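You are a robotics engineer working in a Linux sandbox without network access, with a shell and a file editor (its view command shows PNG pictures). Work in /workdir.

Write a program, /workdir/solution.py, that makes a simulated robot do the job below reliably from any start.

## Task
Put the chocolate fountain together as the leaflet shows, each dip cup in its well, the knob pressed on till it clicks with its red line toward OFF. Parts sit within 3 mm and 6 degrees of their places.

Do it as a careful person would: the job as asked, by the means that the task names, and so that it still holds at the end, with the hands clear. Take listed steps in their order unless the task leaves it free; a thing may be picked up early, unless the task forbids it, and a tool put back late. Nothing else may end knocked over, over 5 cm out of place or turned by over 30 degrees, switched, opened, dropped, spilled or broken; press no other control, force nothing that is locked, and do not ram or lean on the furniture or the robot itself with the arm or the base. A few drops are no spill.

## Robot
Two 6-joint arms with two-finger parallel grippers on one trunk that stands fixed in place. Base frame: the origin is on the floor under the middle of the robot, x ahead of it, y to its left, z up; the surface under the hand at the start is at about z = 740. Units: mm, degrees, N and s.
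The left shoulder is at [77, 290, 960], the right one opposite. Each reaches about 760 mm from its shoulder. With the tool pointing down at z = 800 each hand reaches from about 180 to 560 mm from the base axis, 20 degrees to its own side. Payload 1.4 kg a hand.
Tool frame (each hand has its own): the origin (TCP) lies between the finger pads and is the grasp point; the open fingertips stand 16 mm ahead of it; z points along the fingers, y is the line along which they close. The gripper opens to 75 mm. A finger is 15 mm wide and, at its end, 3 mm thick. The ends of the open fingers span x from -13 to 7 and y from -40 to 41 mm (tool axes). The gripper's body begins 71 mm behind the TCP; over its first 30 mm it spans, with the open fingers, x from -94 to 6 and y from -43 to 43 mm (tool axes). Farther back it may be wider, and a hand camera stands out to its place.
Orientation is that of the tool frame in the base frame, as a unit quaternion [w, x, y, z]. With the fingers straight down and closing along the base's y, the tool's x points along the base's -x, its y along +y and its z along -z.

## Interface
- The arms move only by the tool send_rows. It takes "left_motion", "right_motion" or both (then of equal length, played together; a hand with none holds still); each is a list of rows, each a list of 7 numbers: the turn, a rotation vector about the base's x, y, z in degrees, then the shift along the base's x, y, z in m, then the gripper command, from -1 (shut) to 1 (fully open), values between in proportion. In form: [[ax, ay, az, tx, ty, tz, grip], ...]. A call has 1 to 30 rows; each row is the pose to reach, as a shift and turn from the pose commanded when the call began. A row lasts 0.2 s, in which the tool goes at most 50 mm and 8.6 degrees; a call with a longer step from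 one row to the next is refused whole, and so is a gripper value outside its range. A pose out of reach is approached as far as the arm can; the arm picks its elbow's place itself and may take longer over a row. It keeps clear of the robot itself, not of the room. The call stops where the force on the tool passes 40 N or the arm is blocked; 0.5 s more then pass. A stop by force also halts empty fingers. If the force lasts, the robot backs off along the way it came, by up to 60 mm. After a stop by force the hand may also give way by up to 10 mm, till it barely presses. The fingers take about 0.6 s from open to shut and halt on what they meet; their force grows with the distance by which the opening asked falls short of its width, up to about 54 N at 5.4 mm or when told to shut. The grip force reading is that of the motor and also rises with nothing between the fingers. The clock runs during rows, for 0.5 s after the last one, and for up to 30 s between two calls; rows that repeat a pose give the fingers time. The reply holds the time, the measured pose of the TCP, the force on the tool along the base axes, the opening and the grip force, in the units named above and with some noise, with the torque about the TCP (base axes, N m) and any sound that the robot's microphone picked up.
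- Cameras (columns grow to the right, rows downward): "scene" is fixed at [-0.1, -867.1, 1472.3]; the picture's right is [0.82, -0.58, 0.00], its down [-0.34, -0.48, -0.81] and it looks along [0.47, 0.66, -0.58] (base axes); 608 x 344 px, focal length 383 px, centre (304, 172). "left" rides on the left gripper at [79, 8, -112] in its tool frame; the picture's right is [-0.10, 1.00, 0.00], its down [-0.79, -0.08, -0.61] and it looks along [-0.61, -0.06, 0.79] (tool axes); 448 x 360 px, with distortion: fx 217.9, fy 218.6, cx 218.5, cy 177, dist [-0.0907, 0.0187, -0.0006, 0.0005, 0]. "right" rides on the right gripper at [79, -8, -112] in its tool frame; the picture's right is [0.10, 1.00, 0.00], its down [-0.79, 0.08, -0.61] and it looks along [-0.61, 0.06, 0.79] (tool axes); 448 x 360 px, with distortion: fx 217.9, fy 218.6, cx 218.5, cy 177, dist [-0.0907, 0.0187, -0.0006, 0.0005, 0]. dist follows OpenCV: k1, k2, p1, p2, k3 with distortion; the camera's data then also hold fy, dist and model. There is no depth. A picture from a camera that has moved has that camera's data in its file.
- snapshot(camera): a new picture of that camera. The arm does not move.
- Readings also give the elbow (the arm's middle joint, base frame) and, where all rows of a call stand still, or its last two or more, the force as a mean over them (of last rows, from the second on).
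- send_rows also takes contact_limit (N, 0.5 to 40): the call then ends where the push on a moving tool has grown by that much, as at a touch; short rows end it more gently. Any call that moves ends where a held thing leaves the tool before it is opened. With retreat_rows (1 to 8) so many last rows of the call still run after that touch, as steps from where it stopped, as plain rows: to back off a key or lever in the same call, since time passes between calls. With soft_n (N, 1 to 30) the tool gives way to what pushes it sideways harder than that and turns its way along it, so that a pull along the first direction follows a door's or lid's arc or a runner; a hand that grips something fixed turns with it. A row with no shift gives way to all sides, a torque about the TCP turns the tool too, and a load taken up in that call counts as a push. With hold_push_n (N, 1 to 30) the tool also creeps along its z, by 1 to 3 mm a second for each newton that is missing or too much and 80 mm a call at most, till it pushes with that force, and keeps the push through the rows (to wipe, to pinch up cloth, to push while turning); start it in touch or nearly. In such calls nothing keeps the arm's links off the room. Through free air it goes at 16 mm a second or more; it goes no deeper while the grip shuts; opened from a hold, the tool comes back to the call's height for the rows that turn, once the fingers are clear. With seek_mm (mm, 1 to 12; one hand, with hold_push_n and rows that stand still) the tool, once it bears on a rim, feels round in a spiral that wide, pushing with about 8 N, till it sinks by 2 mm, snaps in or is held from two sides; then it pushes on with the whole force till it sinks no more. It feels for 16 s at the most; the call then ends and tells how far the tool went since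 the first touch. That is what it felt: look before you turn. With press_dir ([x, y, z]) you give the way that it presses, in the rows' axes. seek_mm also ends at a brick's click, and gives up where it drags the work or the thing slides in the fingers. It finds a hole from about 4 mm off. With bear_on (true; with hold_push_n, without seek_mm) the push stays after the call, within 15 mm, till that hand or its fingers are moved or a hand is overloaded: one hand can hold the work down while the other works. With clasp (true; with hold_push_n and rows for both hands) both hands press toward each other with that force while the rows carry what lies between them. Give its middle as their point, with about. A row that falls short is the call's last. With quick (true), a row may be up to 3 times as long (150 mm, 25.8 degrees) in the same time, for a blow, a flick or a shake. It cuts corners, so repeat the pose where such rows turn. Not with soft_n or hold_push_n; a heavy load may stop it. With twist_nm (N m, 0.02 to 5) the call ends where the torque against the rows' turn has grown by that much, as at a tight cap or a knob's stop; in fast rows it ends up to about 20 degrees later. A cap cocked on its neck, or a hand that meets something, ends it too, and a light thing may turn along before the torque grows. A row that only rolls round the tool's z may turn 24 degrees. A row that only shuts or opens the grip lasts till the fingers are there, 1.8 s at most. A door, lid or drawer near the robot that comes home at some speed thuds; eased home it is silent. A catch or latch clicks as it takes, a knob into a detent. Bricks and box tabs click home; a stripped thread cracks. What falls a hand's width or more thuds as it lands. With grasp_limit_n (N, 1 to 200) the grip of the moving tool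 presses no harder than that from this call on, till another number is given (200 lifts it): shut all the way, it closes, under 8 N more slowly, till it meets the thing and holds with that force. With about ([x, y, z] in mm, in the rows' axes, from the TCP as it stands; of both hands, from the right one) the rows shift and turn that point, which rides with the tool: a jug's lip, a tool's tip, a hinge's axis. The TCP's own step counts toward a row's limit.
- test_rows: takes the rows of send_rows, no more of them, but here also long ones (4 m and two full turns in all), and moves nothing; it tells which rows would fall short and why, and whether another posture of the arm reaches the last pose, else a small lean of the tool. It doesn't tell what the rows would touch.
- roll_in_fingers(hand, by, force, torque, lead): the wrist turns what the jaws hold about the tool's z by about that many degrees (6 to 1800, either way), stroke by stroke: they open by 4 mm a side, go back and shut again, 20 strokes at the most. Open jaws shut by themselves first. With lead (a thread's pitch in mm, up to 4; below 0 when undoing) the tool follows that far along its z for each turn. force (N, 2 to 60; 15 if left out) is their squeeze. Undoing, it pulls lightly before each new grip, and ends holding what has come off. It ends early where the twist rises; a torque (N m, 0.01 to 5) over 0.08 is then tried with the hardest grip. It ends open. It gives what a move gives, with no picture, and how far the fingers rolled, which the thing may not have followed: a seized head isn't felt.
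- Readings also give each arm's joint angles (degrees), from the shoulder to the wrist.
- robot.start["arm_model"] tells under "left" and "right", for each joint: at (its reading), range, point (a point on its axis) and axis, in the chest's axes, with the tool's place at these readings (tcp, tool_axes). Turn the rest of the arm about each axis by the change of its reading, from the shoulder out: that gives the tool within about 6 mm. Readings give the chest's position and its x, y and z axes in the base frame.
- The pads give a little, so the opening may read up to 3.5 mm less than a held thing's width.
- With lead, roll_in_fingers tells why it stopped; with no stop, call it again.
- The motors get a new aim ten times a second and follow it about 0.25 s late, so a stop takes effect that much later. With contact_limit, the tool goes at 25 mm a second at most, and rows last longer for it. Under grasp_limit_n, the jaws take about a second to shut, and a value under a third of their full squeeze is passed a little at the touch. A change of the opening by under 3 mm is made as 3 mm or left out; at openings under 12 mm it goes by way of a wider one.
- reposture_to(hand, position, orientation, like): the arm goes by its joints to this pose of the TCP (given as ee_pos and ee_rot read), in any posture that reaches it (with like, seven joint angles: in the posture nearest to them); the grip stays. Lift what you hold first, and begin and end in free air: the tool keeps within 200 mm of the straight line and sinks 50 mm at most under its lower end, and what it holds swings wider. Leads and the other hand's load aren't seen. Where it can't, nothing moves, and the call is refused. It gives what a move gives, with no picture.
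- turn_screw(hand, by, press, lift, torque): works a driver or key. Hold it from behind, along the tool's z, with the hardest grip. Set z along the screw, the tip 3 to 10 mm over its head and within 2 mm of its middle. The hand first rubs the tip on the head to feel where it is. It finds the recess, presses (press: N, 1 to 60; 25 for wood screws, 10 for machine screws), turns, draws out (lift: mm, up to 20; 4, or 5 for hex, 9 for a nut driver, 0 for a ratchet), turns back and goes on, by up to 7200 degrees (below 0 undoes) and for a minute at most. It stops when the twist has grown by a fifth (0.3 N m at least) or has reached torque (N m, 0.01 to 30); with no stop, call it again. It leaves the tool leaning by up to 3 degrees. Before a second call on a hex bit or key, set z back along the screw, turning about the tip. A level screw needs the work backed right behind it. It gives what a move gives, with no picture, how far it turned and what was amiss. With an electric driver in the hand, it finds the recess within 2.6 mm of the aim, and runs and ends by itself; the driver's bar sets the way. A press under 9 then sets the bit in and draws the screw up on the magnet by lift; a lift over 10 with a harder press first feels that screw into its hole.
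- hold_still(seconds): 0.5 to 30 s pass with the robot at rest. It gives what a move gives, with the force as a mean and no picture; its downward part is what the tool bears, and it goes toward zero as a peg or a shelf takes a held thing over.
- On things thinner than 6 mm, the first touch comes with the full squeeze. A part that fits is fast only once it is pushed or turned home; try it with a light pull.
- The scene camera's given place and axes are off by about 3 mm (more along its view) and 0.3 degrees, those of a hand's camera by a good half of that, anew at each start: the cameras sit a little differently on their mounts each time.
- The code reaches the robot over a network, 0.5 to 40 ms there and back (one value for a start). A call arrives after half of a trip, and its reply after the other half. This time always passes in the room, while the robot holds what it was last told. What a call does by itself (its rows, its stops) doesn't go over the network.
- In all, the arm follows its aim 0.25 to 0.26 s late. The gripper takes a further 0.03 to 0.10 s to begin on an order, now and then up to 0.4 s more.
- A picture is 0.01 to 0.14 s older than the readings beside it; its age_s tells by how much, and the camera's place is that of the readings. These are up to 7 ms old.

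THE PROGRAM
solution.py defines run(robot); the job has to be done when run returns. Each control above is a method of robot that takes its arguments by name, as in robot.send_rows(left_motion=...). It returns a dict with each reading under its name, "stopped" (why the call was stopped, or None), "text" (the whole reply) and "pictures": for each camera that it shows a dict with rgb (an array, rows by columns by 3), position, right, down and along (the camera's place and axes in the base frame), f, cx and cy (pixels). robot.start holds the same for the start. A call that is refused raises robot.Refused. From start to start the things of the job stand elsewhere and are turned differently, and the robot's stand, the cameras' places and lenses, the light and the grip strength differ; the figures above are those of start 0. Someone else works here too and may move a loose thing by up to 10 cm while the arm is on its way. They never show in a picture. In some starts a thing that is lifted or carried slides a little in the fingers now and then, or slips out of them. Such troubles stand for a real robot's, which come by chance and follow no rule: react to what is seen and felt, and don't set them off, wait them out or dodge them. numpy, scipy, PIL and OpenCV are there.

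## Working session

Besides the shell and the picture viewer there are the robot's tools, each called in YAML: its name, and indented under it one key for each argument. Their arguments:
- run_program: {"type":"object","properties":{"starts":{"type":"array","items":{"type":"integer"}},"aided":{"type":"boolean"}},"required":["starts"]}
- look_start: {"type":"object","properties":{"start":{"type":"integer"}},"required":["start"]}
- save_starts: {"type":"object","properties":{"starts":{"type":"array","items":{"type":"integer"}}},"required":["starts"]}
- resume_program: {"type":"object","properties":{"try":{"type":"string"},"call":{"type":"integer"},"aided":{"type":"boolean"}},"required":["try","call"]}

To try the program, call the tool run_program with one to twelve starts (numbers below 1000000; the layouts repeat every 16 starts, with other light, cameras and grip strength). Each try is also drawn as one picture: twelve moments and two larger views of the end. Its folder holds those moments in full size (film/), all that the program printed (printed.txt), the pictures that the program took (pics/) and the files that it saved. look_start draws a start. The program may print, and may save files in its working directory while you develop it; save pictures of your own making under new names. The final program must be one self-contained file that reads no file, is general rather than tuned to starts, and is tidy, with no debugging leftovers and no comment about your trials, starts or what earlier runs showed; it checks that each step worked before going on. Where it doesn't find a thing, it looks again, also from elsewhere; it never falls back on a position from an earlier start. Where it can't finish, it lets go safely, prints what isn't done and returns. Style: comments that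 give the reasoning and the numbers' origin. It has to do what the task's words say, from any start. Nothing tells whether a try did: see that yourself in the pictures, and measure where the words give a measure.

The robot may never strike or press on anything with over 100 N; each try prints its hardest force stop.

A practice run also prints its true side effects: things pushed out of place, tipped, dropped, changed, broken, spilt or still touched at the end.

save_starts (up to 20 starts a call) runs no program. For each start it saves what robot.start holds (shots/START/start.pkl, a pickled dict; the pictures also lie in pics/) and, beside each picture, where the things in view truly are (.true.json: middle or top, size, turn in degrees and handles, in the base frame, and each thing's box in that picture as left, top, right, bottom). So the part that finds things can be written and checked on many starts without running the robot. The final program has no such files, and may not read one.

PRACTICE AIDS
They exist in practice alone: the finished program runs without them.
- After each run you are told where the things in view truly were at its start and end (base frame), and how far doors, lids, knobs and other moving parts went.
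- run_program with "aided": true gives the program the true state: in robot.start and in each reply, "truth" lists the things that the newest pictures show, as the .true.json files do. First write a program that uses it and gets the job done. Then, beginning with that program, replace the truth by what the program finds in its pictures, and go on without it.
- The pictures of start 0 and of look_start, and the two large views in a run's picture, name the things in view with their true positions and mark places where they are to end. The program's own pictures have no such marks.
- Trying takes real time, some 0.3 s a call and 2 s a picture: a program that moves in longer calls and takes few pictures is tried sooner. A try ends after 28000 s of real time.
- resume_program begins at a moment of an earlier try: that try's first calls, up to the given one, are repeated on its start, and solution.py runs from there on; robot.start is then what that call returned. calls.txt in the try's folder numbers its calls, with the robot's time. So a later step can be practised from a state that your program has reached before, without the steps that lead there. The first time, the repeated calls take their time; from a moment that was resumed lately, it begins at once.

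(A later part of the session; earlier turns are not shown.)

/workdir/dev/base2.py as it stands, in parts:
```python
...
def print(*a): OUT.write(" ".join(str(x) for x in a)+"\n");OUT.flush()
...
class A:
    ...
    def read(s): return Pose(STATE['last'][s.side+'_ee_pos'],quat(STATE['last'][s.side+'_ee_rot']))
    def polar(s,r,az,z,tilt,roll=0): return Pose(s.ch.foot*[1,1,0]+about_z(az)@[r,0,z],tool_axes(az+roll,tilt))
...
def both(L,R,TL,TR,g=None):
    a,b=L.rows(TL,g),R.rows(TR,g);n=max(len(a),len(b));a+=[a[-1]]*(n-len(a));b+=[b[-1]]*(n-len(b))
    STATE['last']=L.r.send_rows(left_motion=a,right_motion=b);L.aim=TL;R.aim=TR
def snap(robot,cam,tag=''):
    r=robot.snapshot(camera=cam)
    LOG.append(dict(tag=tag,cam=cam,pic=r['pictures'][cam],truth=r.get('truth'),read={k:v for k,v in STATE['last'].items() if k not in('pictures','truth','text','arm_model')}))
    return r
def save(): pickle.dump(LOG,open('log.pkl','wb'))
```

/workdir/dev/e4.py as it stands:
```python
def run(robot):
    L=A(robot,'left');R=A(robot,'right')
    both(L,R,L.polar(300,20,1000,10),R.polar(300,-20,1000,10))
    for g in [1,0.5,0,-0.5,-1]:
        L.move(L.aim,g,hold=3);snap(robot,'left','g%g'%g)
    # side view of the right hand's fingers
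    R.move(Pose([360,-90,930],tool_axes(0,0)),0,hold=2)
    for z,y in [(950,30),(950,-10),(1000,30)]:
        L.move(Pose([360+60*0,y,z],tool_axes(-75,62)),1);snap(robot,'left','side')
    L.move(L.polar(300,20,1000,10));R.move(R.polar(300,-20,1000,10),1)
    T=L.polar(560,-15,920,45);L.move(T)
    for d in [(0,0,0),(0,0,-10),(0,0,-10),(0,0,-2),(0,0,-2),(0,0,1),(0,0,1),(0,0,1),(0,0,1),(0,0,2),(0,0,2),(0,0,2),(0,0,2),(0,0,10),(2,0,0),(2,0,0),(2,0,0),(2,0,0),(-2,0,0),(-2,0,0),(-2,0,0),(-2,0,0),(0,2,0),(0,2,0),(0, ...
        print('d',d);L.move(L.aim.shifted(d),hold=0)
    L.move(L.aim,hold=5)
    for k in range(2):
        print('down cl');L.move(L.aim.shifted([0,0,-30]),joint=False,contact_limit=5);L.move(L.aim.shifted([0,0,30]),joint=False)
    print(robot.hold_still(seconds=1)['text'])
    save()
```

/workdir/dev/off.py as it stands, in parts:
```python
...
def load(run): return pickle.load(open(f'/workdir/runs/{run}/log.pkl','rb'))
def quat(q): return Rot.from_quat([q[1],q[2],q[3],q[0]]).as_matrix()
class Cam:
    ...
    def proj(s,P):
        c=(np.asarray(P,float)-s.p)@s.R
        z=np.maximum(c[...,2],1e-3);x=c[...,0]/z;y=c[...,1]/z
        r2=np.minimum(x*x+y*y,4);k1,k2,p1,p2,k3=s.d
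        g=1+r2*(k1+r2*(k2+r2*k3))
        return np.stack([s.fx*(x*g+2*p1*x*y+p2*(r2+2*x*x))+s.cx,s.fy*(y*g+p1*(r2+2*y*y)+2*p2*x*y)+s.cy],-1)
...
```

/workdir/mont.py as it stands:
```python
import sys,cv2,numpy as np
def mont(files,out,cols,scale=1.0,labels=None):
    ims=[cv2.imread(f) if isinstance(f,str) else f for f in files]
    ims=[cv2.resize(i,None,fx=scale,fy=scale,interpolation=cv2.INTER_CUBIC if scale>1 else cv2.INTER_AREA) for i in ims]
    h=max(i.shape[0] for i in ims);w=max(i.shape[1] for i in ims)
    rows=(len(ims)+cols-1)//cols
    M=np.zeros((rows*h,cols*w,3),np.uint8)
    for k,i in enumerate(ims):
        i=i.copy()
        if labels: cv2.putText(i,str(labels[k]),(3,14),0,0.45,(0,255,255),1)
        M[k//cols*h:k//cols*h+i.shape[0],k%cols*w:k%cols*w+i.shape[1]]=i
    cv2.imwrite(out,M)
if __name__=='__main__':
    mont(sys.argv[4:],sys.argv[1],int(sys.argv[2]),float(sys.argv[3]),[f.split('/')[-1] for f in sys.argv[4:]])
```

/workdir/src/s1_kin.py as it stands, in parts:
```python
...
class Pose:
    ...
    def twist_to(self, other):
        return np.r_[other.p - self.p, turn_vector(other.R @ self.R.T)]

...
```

run_program:
  starts: [0]

```text
start 0: the program crashed; ended at 0 s after 0 calls; force stops 0; side effects: none; picture: runs/006_start0/film.png
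truly, at the start (base frame, mm): fountain base middle [504.0, -23.0, 777.0], turned -93.0 degrees; fountain basin middle [407.0, 392.0, 769.0], turned -115.0 degrees; long tower sleeve middle [366.0, 131.0, 762.0], turned 65.0 degrees; large fountain tier middle [643.0, 408.0, 756.0], turned -152.0 degrees; short tower sleeve middle [484.0, 205.0, 755.0], turned 178.0 degrees; medium fountain tier middle [325.0, -284.0, 756.0], turned 108.0 degrees; short tower sleeve middle [338.0, -97.0, 755.0], turned 59.0 degrees; small fountain tier middle [397.0, -471.0, 756.0], turned -35.0 degrees; fountain auger middle [654.0, -320.0, 864.0], turned -113.0 degrees; fountain crown middle [401.0, 239.0, 753.0], turned 143.0 degrees; pink dip cup middle [506.0, -383.0, 763.0], turned -25.0 degrees; teal dip cup middle [621.0, -531.0, 763.0], turned -4.0 degrees; yellow dip cup middle [426.0, -230.0, 763.0], turned 7.0 degrees; purple dip cup middle [545.0, -300.0, 763.0], turned -55.0 degrees; control knob middle [342.0, -19.0, 749.0], turned -53.0 degrees; fountain leaflet middle [729.0, 72.0, 873.0], turned -90.0 degrees
truly, at the end (base frame, mm): fountain base middle [504.0, -23.0, 777.0], turned -93.0 degrees; fountain basin middle [407.0, 392.0, 769.0], turned -115.0 degrees; long tower sleeve middle [366.0, 131.0, 762.0], turned 65.0 degrees; large fountain tier middle [643.0, 408.0, 756.0], turned -152.0 degrees; short tower sleeve middle [484.0, 205.0, 755.0], turned 178.0 degrees; medium fountain tier middle [325.0, -284.0, 756.0], turned 108.0 degrees; short tower sleeve middle [338.0, -97.0, 755.0], turned 59.0 degrees; small fountain tier middle [397.0, -471.0, 756.0], turned -35.0 degrees; fountain auger middle [654.0, -320.0, 864.0], turned -113.0 degrees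; fountain crown middle [401.0, 239.0, 753.0], turned 143.0 degrees; pink dip cup middle [506.0, -383.0, 763.0], turned -25.0 degrees; teal dip cup middle [621.0, -531.0, 763.0], turned -4.0 degrees; yellow dip cup middle [426.0, -230.0, 763.0], turned 7.0 degrees; purple dip cup middle [545.0, -300.0, 763.0], turned -55.0 degrees; control knob middle [342.0, -19.0, 749.0], turned -53.0 degrees; fountain leaflet middle [729.0, 72.0, 873.0], turned -90.0 degrees
Traceback (most recent call last):
  File "solution.py", line 160
    return [[float(x) for x in (*(t:=s.aim.twist_to(p))[3:],*t[:3]/1000,s.g)] for p in P]
                                  ^^^^^^^^^^^^^^^^^^^^
SyntaxError: assignment expression cannot be used in a comprehension iterable expression
```

```bash
cd /workdir/dev; python3 - <<'E'
s=open('base2.py').read()
s=s.replace("return [[float(x) for x in (*(t:=s.aim.twist_to(p))[3:],*t[:3]/1000,s.g)] for p in P]","return [[float(x) for x in (*t[3:],*t[:3]/1000,s.g)] for t in map(s.aim.twist_to,P)]")
open('base2.py','w').write(s)
E
cat > fake.py <<'E'
import sys,pickle,runpy,os,numpy as np
from scipy.spatial.transform import Rotation
os.chdir('/tmp')
class F:
    start=pickle.load(open('/workdir/shots/0/start.pkl','rb'))
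    def __getattr__(s,n): return lambda **k:s.start
runpy.run_path('/workdir/solution.py')['run'](F());print('ok')
E
cat ../src/s1_kin.py base2.py e4.py > ../solution.py; python3 fake.py
```

```text
ok
```

run_program:
  starts: [0]
  aided: true

```text
start 0: the program ran to its end; ended at 58 s after 57 calls; force stops 0; side effects: none; picture: runs/007_start0/film.png
truly, at the start (base frame, mm): fountain base middle [504.0, -23.0, 777.0], turned -93.0 degrees; fountain basin middle [407.0, 392.0, 769.0], turned -115.0 degrees; long tower sleeve middle [366.0, 131.0, 762.0], turned 65.0 degrees; large fountain tier middle [643.0, 408.0, 756.0], turned -152.0 degrees; short tower sleeve middle [484.0, 205.0, 755.0], turned 178.0 degrees; medium fountain tier middle [325.0, -284.0, 756.0], turned 108.0 degrees; short tower sleeve middle [338.0, -97.0, 755.0], turned 59.0 degrees; small fountain tier middle [397.0, -471.0, 756.0], turned -35.0 degrees; fountain auger middle [654.0, -320.0, 864.0], turned -113.0 degrees; fountain crown middle [401.0, 239.0, 753.0], turned 143.0 degrees; pink dip cup middle [506.0, -383.0, 763.0], turned -25.0 degrees; teal dip cup middle [621.0, -531.0, 763.0], turned -4.0 degrees; yellow dip cup middle [426.0, -230.0, 763.0], turned 7.0 degrees; purple dip cup middle [545.0, -300.0, 763.0], turned -55.0 degrees; control knob middle [342.0, -19.0, 749.0], turned -53.0 degrees; fountain leaflet middle [729.0, 72.0, 873.0], turned -90.0 degrees
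truly, at the end (base frame, mm): fountain base middle [504.0, -23.0, 777.0], turned -93.0 degrees; fountain basin middle [407.0, 392.0, 769.0], turned -115.0 degrees; long tower sleeve middle [366.0, 131.0, 762.0], turned 65.0 degrees; large fountain tier middle [643.0, 408.0, 756.0], turned -152.0 degrees; short tower sleeve middle [484.0, 205.0, 755.0], turned 178.0 degrees; medium fountain tier middle [325.0, -284.0, 756.0], turned 108.0 degrees; short tower sleeve middle [338.0, -97.0, 755.0], turned 59.0 degrees; small fountain tier middle [397.0, -471.0, 756.0], turned -35.0 degrees; fountain auger middle [654.0, -320.0, 864.0], turned -113.0 degrees; fountain crown middle [401.0, 239.0, 753.0], turned 143.0 degrees; pink dip cup middle [506.0, -383.0, 763.0], turned -25.0 degrees; teal dip cup middle [621.0, -531.0, 763.0], turned -4.0 degrees; yellow dip cup middle [426.0, -230.0, 763.0], turned 7.0 degrees; purple dip cup middle [545.0, -300.0, 763.0], turned -55.0 degrees; control knob middle [342.0, -19.0, 749.0], turned -53.0 degrees; fountain leaflet middle [729.0, 72.0, 873.0], turned -90.0 degrees
```

```bash
cd /workdir/dev; sed 's/ \+/ /g' ../runs/007_start0/out.txt | awk '/^d /{printf "%s ",$0;next}{print}' | sed 's/gap 75.*//; s/l \[[^]]*\] e/e/' | cut -c1-170 | head -52; python3 -c "
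from off import *
L=load('007_start0')
ims=[(255*(e['pic']['rgb'][...,::-1]/255.)**.6).astype(np.uint8) for e in L]
mont(ims,'../v/a.png',4,1.1)"
```

```text
e [-0.01 1.09 0.3 ] dq [ 0.08 0.58 -0.72 0.66 0.18 0.1 ] F [0.6, 0.2, -0.4] 
e [-0.11 0.89 0.9 ] dq [ 0.03 0.22 -0.45 0.4 0.24 0.04] F [0.2, -0.2, 0.7] gap 56.0 0.0 
e [-0.21 0.99 1. ] dq [ 0.18 0.25 -0.51 0.47 0. 0.07] F [0.9, -0.2, 0.1] gap 38.0 0.0 
e [-0.31 0.49 1. ] dq [ 0.09 0.3 -0.56 0.58 0.04 -0.02] F [0.9, 0.4, 0.3] gap 19.1 0.0 
e [-0.31 0.09 1. ] dq [ 0.01 0.26 -0.52 0.58 0.04 0.01] F [0.1, 0.5, -0.6] gap 0.0 41.6 
r [360. -90. 930.] e [ 0.3 -1.3 -0.1] dq [-0.22 -0.04 0.1 -0.02 0.16 -0.45] F [-1.9, -1.4, -0.9] gap 38.0 0.1 
e [ 1.5 1.1 -2.8] dq [ 0.29 0.57 -0.11 -0.02 -0.12 -0.02] F [2.2, 0.3, 0.1] gap 74.8 0.1 
e [-2.5 1.5 -2.7] dq [ 0.07 -0.18 0.77 -0.33 -0.36 0.29] F [-2.2, 1.4, -0.7] gap 74.8 0.1 
e [-0.5 -1.2 -3.4] dq [-0.24 0.27 0.51 -0.79 0.18 -0.2 ] F [-0.1, -0.5, -1.4] gap 74.8 0.0 
e [-0.31 -1.31 -0.4 ] dq [-0.02 -0.35 0.48 -0.32 -0.42 0.28] F [-1.7, -1.0, -0.9] gap 74.8 0.1 
r [ 341.91 -402.61 1000. ] e [ 1.29 -0.69 -1.3 ] dq [ 0.14 0.33 -0.07 -0.22 -0.36 0.12] F [2.4, -0.3, 0.6] 
e [-2.32 -0.26 0.2 ] dq [-0.04 -0.75 1.36 -0.96 -0.13 -0.15] F [-1.4, 0.4, -0.4] gap 74.8 0.1 
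d (0, 0, 0) e [-2.42 -0.36 0.1 ] dq [-0.09 -0.68 1.2 -0.75 -0.01 -0.15] F [0.4, -0.5, 0.7] gap 74.8 0.1 
d (0, 0, -10) e [-1.52 -0.66 3.7 ] dq [-0.1 -0.79 0.67 -0.32 0.03 -0.15] F [0.4, -0.3, 1.2] gap 74.8 0.0 
d (0, 0, -10) e [-0.72 -0.26 2.7 ] dq [-0.03 -0.52 0.41 -0.22 -0.04 -0.1 ] F [4.6, -1.0, 1.4] gap 74.8 0.0 
d (0, 0, -2) e [-0.32 -0.06 3. ] dq [ 0.01 -0.47 0.25 -0.12 -0.06 -0.07] F [-0.9, 0.5, 0.6] gap 74.8 0.0 
d (0, 0, -2) e [-0.72 -0.56 3.1 ] dq [-0.07 -0.6 0.5 -0.35 0.01 -0.12] F [0.5, -0.3, 2.4] gap 74.8 0.0 
d (0, 0, 1) e [-0.62 -0.06 2.2 ] dq [-0.01 -0.54 0.63 -0.52 -0.04 -0.08] F [-1.8, 0.6, 1.0] gap 74.8 0.1 
d (0, 0, 1) e [-0.82 -1.56 1.9 ] dq [-0.18 -0.5 0.66 -0.63 0.04 -0.08] F [1.0, 0.0, -2.2] gap 74.8 0.0 
d (0, 0, 1) e [-0.72 -0.46 0.6 ] dq [-0.06 -0.44 0.83 -0.83 -0. -0.11] F [-1.8, 0.3, 0.0] gap 74.8 0.1 
d (0, 0, 1) e [-0.52 -0.66 0.4 ] dq [-0.07 -0.37 0.77 -0.84 0.01 -0.12] F [-2.5, 0.8, -0.9] gap 74.8 0.0 
d (0, 0, 2) e [0.08 0.74 0.1 ] dq [ 0.11 -0.24 0.57 -0.67 -0.09 -0.11] F [-4.1, 1.0, -3.2] gap 74.8 0.0 
d (0, 0, 2) e [-0.42 0.04 -1.5 ] dq [-0.02 -0.14 0.71 -0.79 0.1 -0.16] F [-2.0, 0.1, -1.2] gap 74.8 0.0 
d (0, 0, 2) e [-1.02 0.14 -3. ] dq [-0.01 -0.02 0.72 -0.66 0.03 -0.08] F [0.8, -0.3, -0.5] gap 74.8 0.1 
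d (0, 0, 2) e [-0.72 0.04 -3.9 ] dq [-0.02 0.1 0.73 -0.79 0.03 -0.08] F [-1.5, -0.4, -1.2] gap 74.8 0.0 
d (0, 0, 10) e [-0.62 -0.16 -6.3 ] dq [-0.02 0.48 0.46 -0.54 -0.01 -0.11] F [4.7, -1.9, -1.6] gap 74.8 0.0 
d (2, 0, 0) e [-0.12 -0.26 -3.2 ] dq [-0.04 0.18 0.43 -0.58 0.09 -0.2 ] F [-10.0, 3.7, -2.2] gap 74.8 0.1 
d (2, 0, 0) e [ 0.18 -0.86 0.2 ] dq [-0.07 -0.15 0.38 -0.57 -0.01 -0.13] F [-2.0, 0.4, 0.5] gap 74.8 0.0 
d (2, 0, 0) e [-0.02 -0.16 1.3 ] dq [-0.05 -0.46 0.79 -0.9 0.15 -0.15] F [-3.1, -0.1, 0.3] gap 74.8 0.1 
d (2, 0, 0) e [ 0.08 -0.96 2.1 ] dq [-0.14 -0.43 0.56 -0.7 0.21 -0.21] F [-2.9, 0.6, -0.7] gap 74.8 0.1 
d (-2, 0, 0) e [ 2.18 -0.96 2.4 ] dq [-0.07 0.03 -0.28 -0.33 0.17 -0.17] F [3.1, -1.2, 1.4] gap 74.8 0.1 
d (-2, 0, 0) e [ 0.08 0.04 -4.2 ] dq [-0.02 0.52 -0.11 0. 0.1 -0.07] F [2.6, -0.7, 0.8] gap 74.8 0.0 
d (-2, 0, 0) e [-0.32 0.14 -3.7 ] dq [-0.01 0.4 -0.03 0.05 0.05 0.04] F [5.0, -1.4, 0.0] gap 74.8 0.1 
d (-2, 0, 0) e [-0.42 0.54 -4.2 ] dq [ 0.04 0.48 -0.13 0.21 0.01 0.06] F [2.8, -0.4, -0.1] gap 74.8 0.1 
d (0, 2, 0) e [-0.32 -0.86 -3.3 ] dq [-0.13 0.44 -0.18 0.16 0.13 -0.04] F [2.7, -1.2, -0.1] gap 74.8 0.0 
d (0, 2, 0) e [-0.82 -0.86 -3.4 ] dq [-0.15 0.33 0.03 0.06 0.19 -0.16] F [8.2, -3.0, 0.0] gap 74.8 0.1 
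d (0, 2, 0) e [-0.62 -0.46 -4.1 ] dq [-0.1 0.41 0.03 0.01 0.16 -0.14] F [1.1, -0.3, -0.8] gap 74.8 0.0 
d (0, -2, 0) e [-0.62 0.54 -4. ] dq [ 0.02 0.32 0.17 -0.09 0.07 -0.04] F [3.8, -1.0, -0.2] gap 74.8 0.0 
d (0, -2, 0) e [-1.02 0.84 -4.1 ] dq [ 0.06 0.33 0.1 0.15 -0.05 0.18] F [-6.5, 1.6, -1.8] gap 74.8 0.0 
d (0, -2, 0) e [-1.32 2.24 -3.8 ] dq [ 0.21 0.06 0.54 -0.18 -0.15 0.3 ] F [0.2, 0.9, -1.1] gap 74.8 0.1 
d (0, 0, -30) e [0.68 0.54 5.1 ] dq [ 0.12 -0.52 -0.07 0.13 -0.27 0.34] F [1.7, -0.7, 3.9] gap 74.8 0.0 
d (0, 0, 30) e [-1.42 1.04 -8.8 ] dq [ 0.08 0.56 0.75 -0.63 -0.12 0.29] F [0.7, -0.3, -2.2] gap 74.8 0.0 
e [-1.42 0.04 -8.9 ] dq [ 0.01 0.62 0.68 -0.63 -0.22 0.3 ] F [1.7, -0.8, -1.6] gap 74.8 0.0 
down cl
e [1.88 0.54 2.6 ] dq [ 0.16 -0.09 -0.2 -0.17 -0.29 0.37] F [-0.9, -0.3, 1.3] gap 74.8 0.0 
e [-0.92 0.54 -7.3 ] dq [ 0.07 0.54 0.51 -0.48 -0.21 0.25] F [-0.1, 0.9, -1.7] gap 74.8 0.0 
down cl
e [ 0.58 0.24 21.1 ] dq [ 0.06 -1.23 -2.99 4.28 -0.16 0.29] F [0.1, -0.8, 1.0] gap 74.8 0.2 stopped in row 1 (left hand): the force on the tool changed by as much as was 
e [-1.8 0.5 -3.9] dq [ 0.02 0.04 0.57 -0.15 -0.06 -0.02] F [0.1, 0.1, -1.8] gap 74.8 0.1 
clock: 57.5
left_ee_pos: [599.9, 156.0, 935.0]
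left_ee_rot: [0.375, 0.123, 0.917, -0.05]
```

View /workdir/v/a.png

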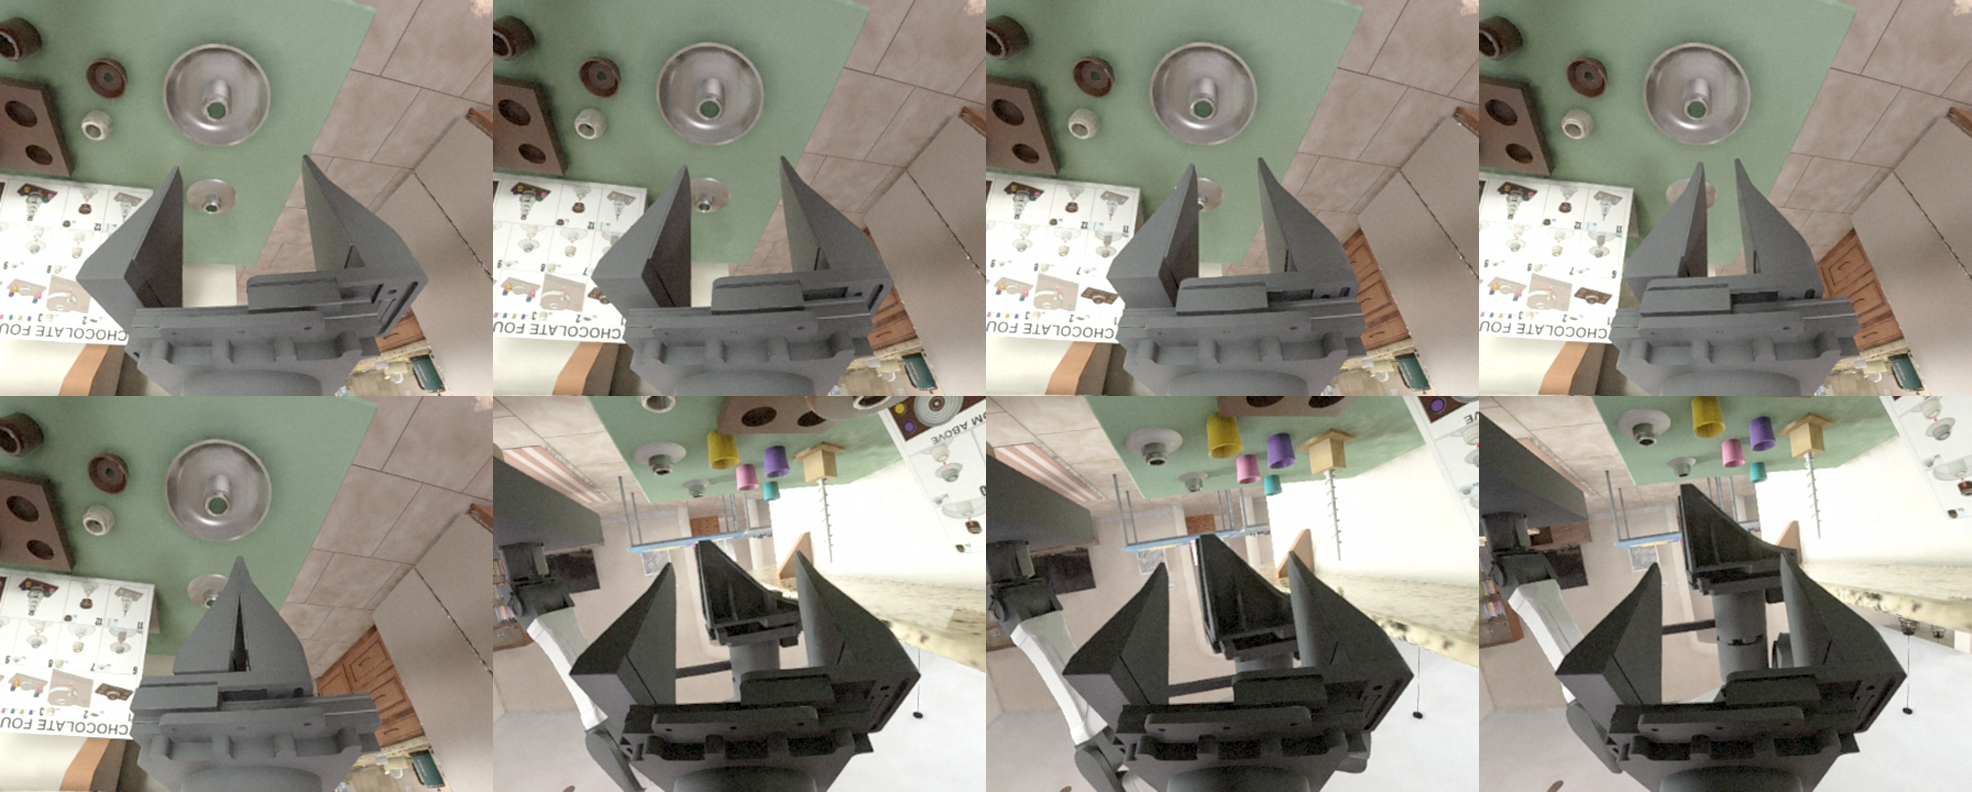

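```bash
cd /workdir/dev; python3 -c "
from off import *
L=load('007_start0')
ims=[]
for k in (5,6,7):
    e=L[k];c=Cam(e['pic']);p=np.array(e['read']['right_ee_pos']);R=quat(e['read']['right_ee_rot'])
    Z,X=np.meshgrid(np.arange(-150,40,.3),np.arange(-120,100,.35),indexing='ij')
    uv=c.proj(np.stack([X,X*0-20,Z],-1)@R.T+p).astype(np.float32) if R[1,1]<0 else c.proj(np.stack([X,X*0+20,Z],-1)@R.T+p).astype(np.float32)
    im=cv2.remap(c.rgb[...,::-1],uv[...,0],uv[...,1],cv2.INTER_CUBIC);im=(255*(im/255.)**.4).astype(np.uint8)
    for z in range(-140,40,20): im[int((z+150)/.3),::4]=(0,255,255) if z else (0,0,255)
    for x in range(-100,100,20): im[::4,int((x+120)/.35)]=(0,255,255) if x else (0,0,255)
    ims.append(im)
mont(ims,'../v/a.png',3)
d=pickle.load(open('../shots/11/start.pkl','rb'));im=d['pictures']['scene']['rgb'][0:140,350:500,::-1]
d=pickle.load(open('../shots/2/start.pkl','rb'));im2=d['pictures']['scene']['rgb'][40:190,320:490,::-1]
mont([(255*(i/255.)**.5).astype(np.uint8) for i in (im,im2)],'../v/b.png',2,4)
c=Cam(d['pictures']['scene']);print(np.linalg.norm(np.array(d['pictures']['left']['position'])-c.p),(np.array(d['pictures']['left']['position'])-c.p)@c.R[:,2],c.fx,(c.proj(d['pictures']['left']['position'])-[320,40])*4)
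"
```

```text
747.1339705835894 710.4396989810585 472.6 [511.78872585 314.22564619]
```

View /workdir/v/a.png

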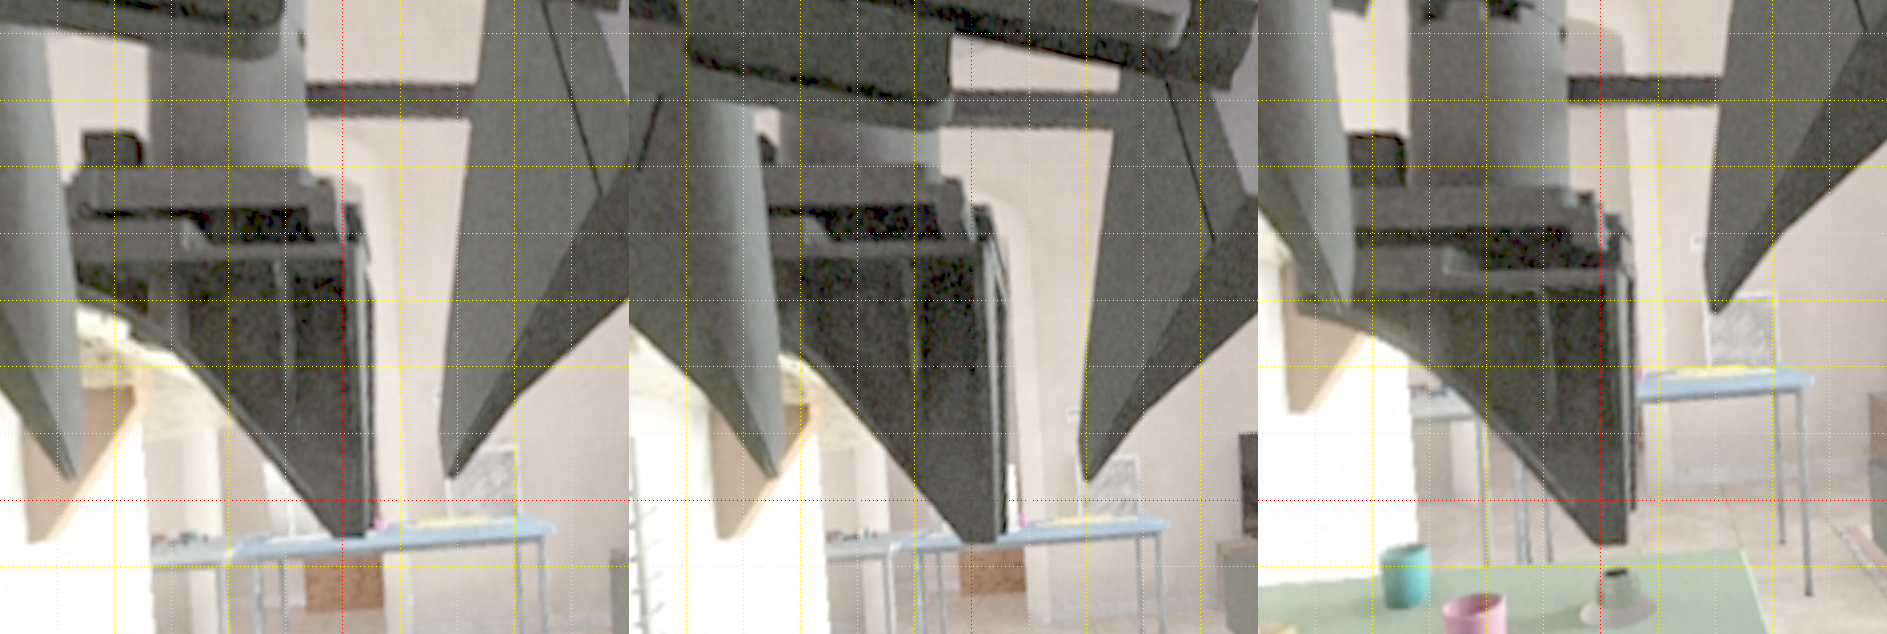

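View /workdir/v/b.png

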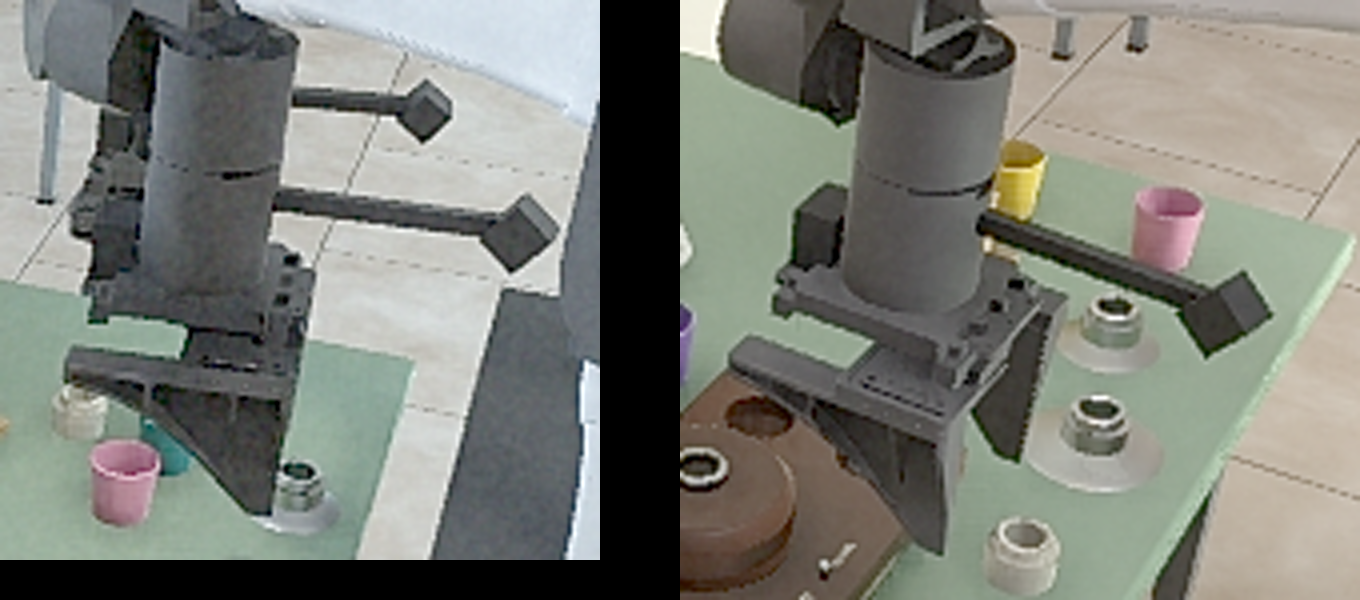

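```bash
cd /workdir/dev; cat > e5.py <<'E'
def run(robot):
    L=A(robot,'left');R=A(robot,'right')
    LOG.append(dict(tag='start',cam='scene',pic=robot.start['pictures']['scene'],truth=robot.start.get('truth'),read={}))
    for r,z,t,azs in [(270,1020,5,[-50,-5,40]),(440,1050,25,[30,-5,-40])]:
        for a,b in zip(azs,azs[::-1]):
            both(L,R,L.polar(r,a,z,t),R.polar(r,-b,z,t),-0.85)
            snap(robot,'left','survey');snap(robot,'right','survey')
    both(L,R,L.polar(440,-35,1080,50),R.polar(440,-35,1080,50));snap(robot,'left','far')
    both(L,R,L.polar(440,10,1080,50),R.polar(440,-10,1080,50));snap(robot,'left','far');snap(robot,'right','far')
    both(L,R,L.polar(440,35,1080,50),R.polar(440,35,1080,50));snap(robot,'right','far')
    snap(robot,'scene','end')
    save()
E
cat ../src/s1_kin.py base2.py e5.py > ../solution.py; python3 fake.py
```

```text
ok
```

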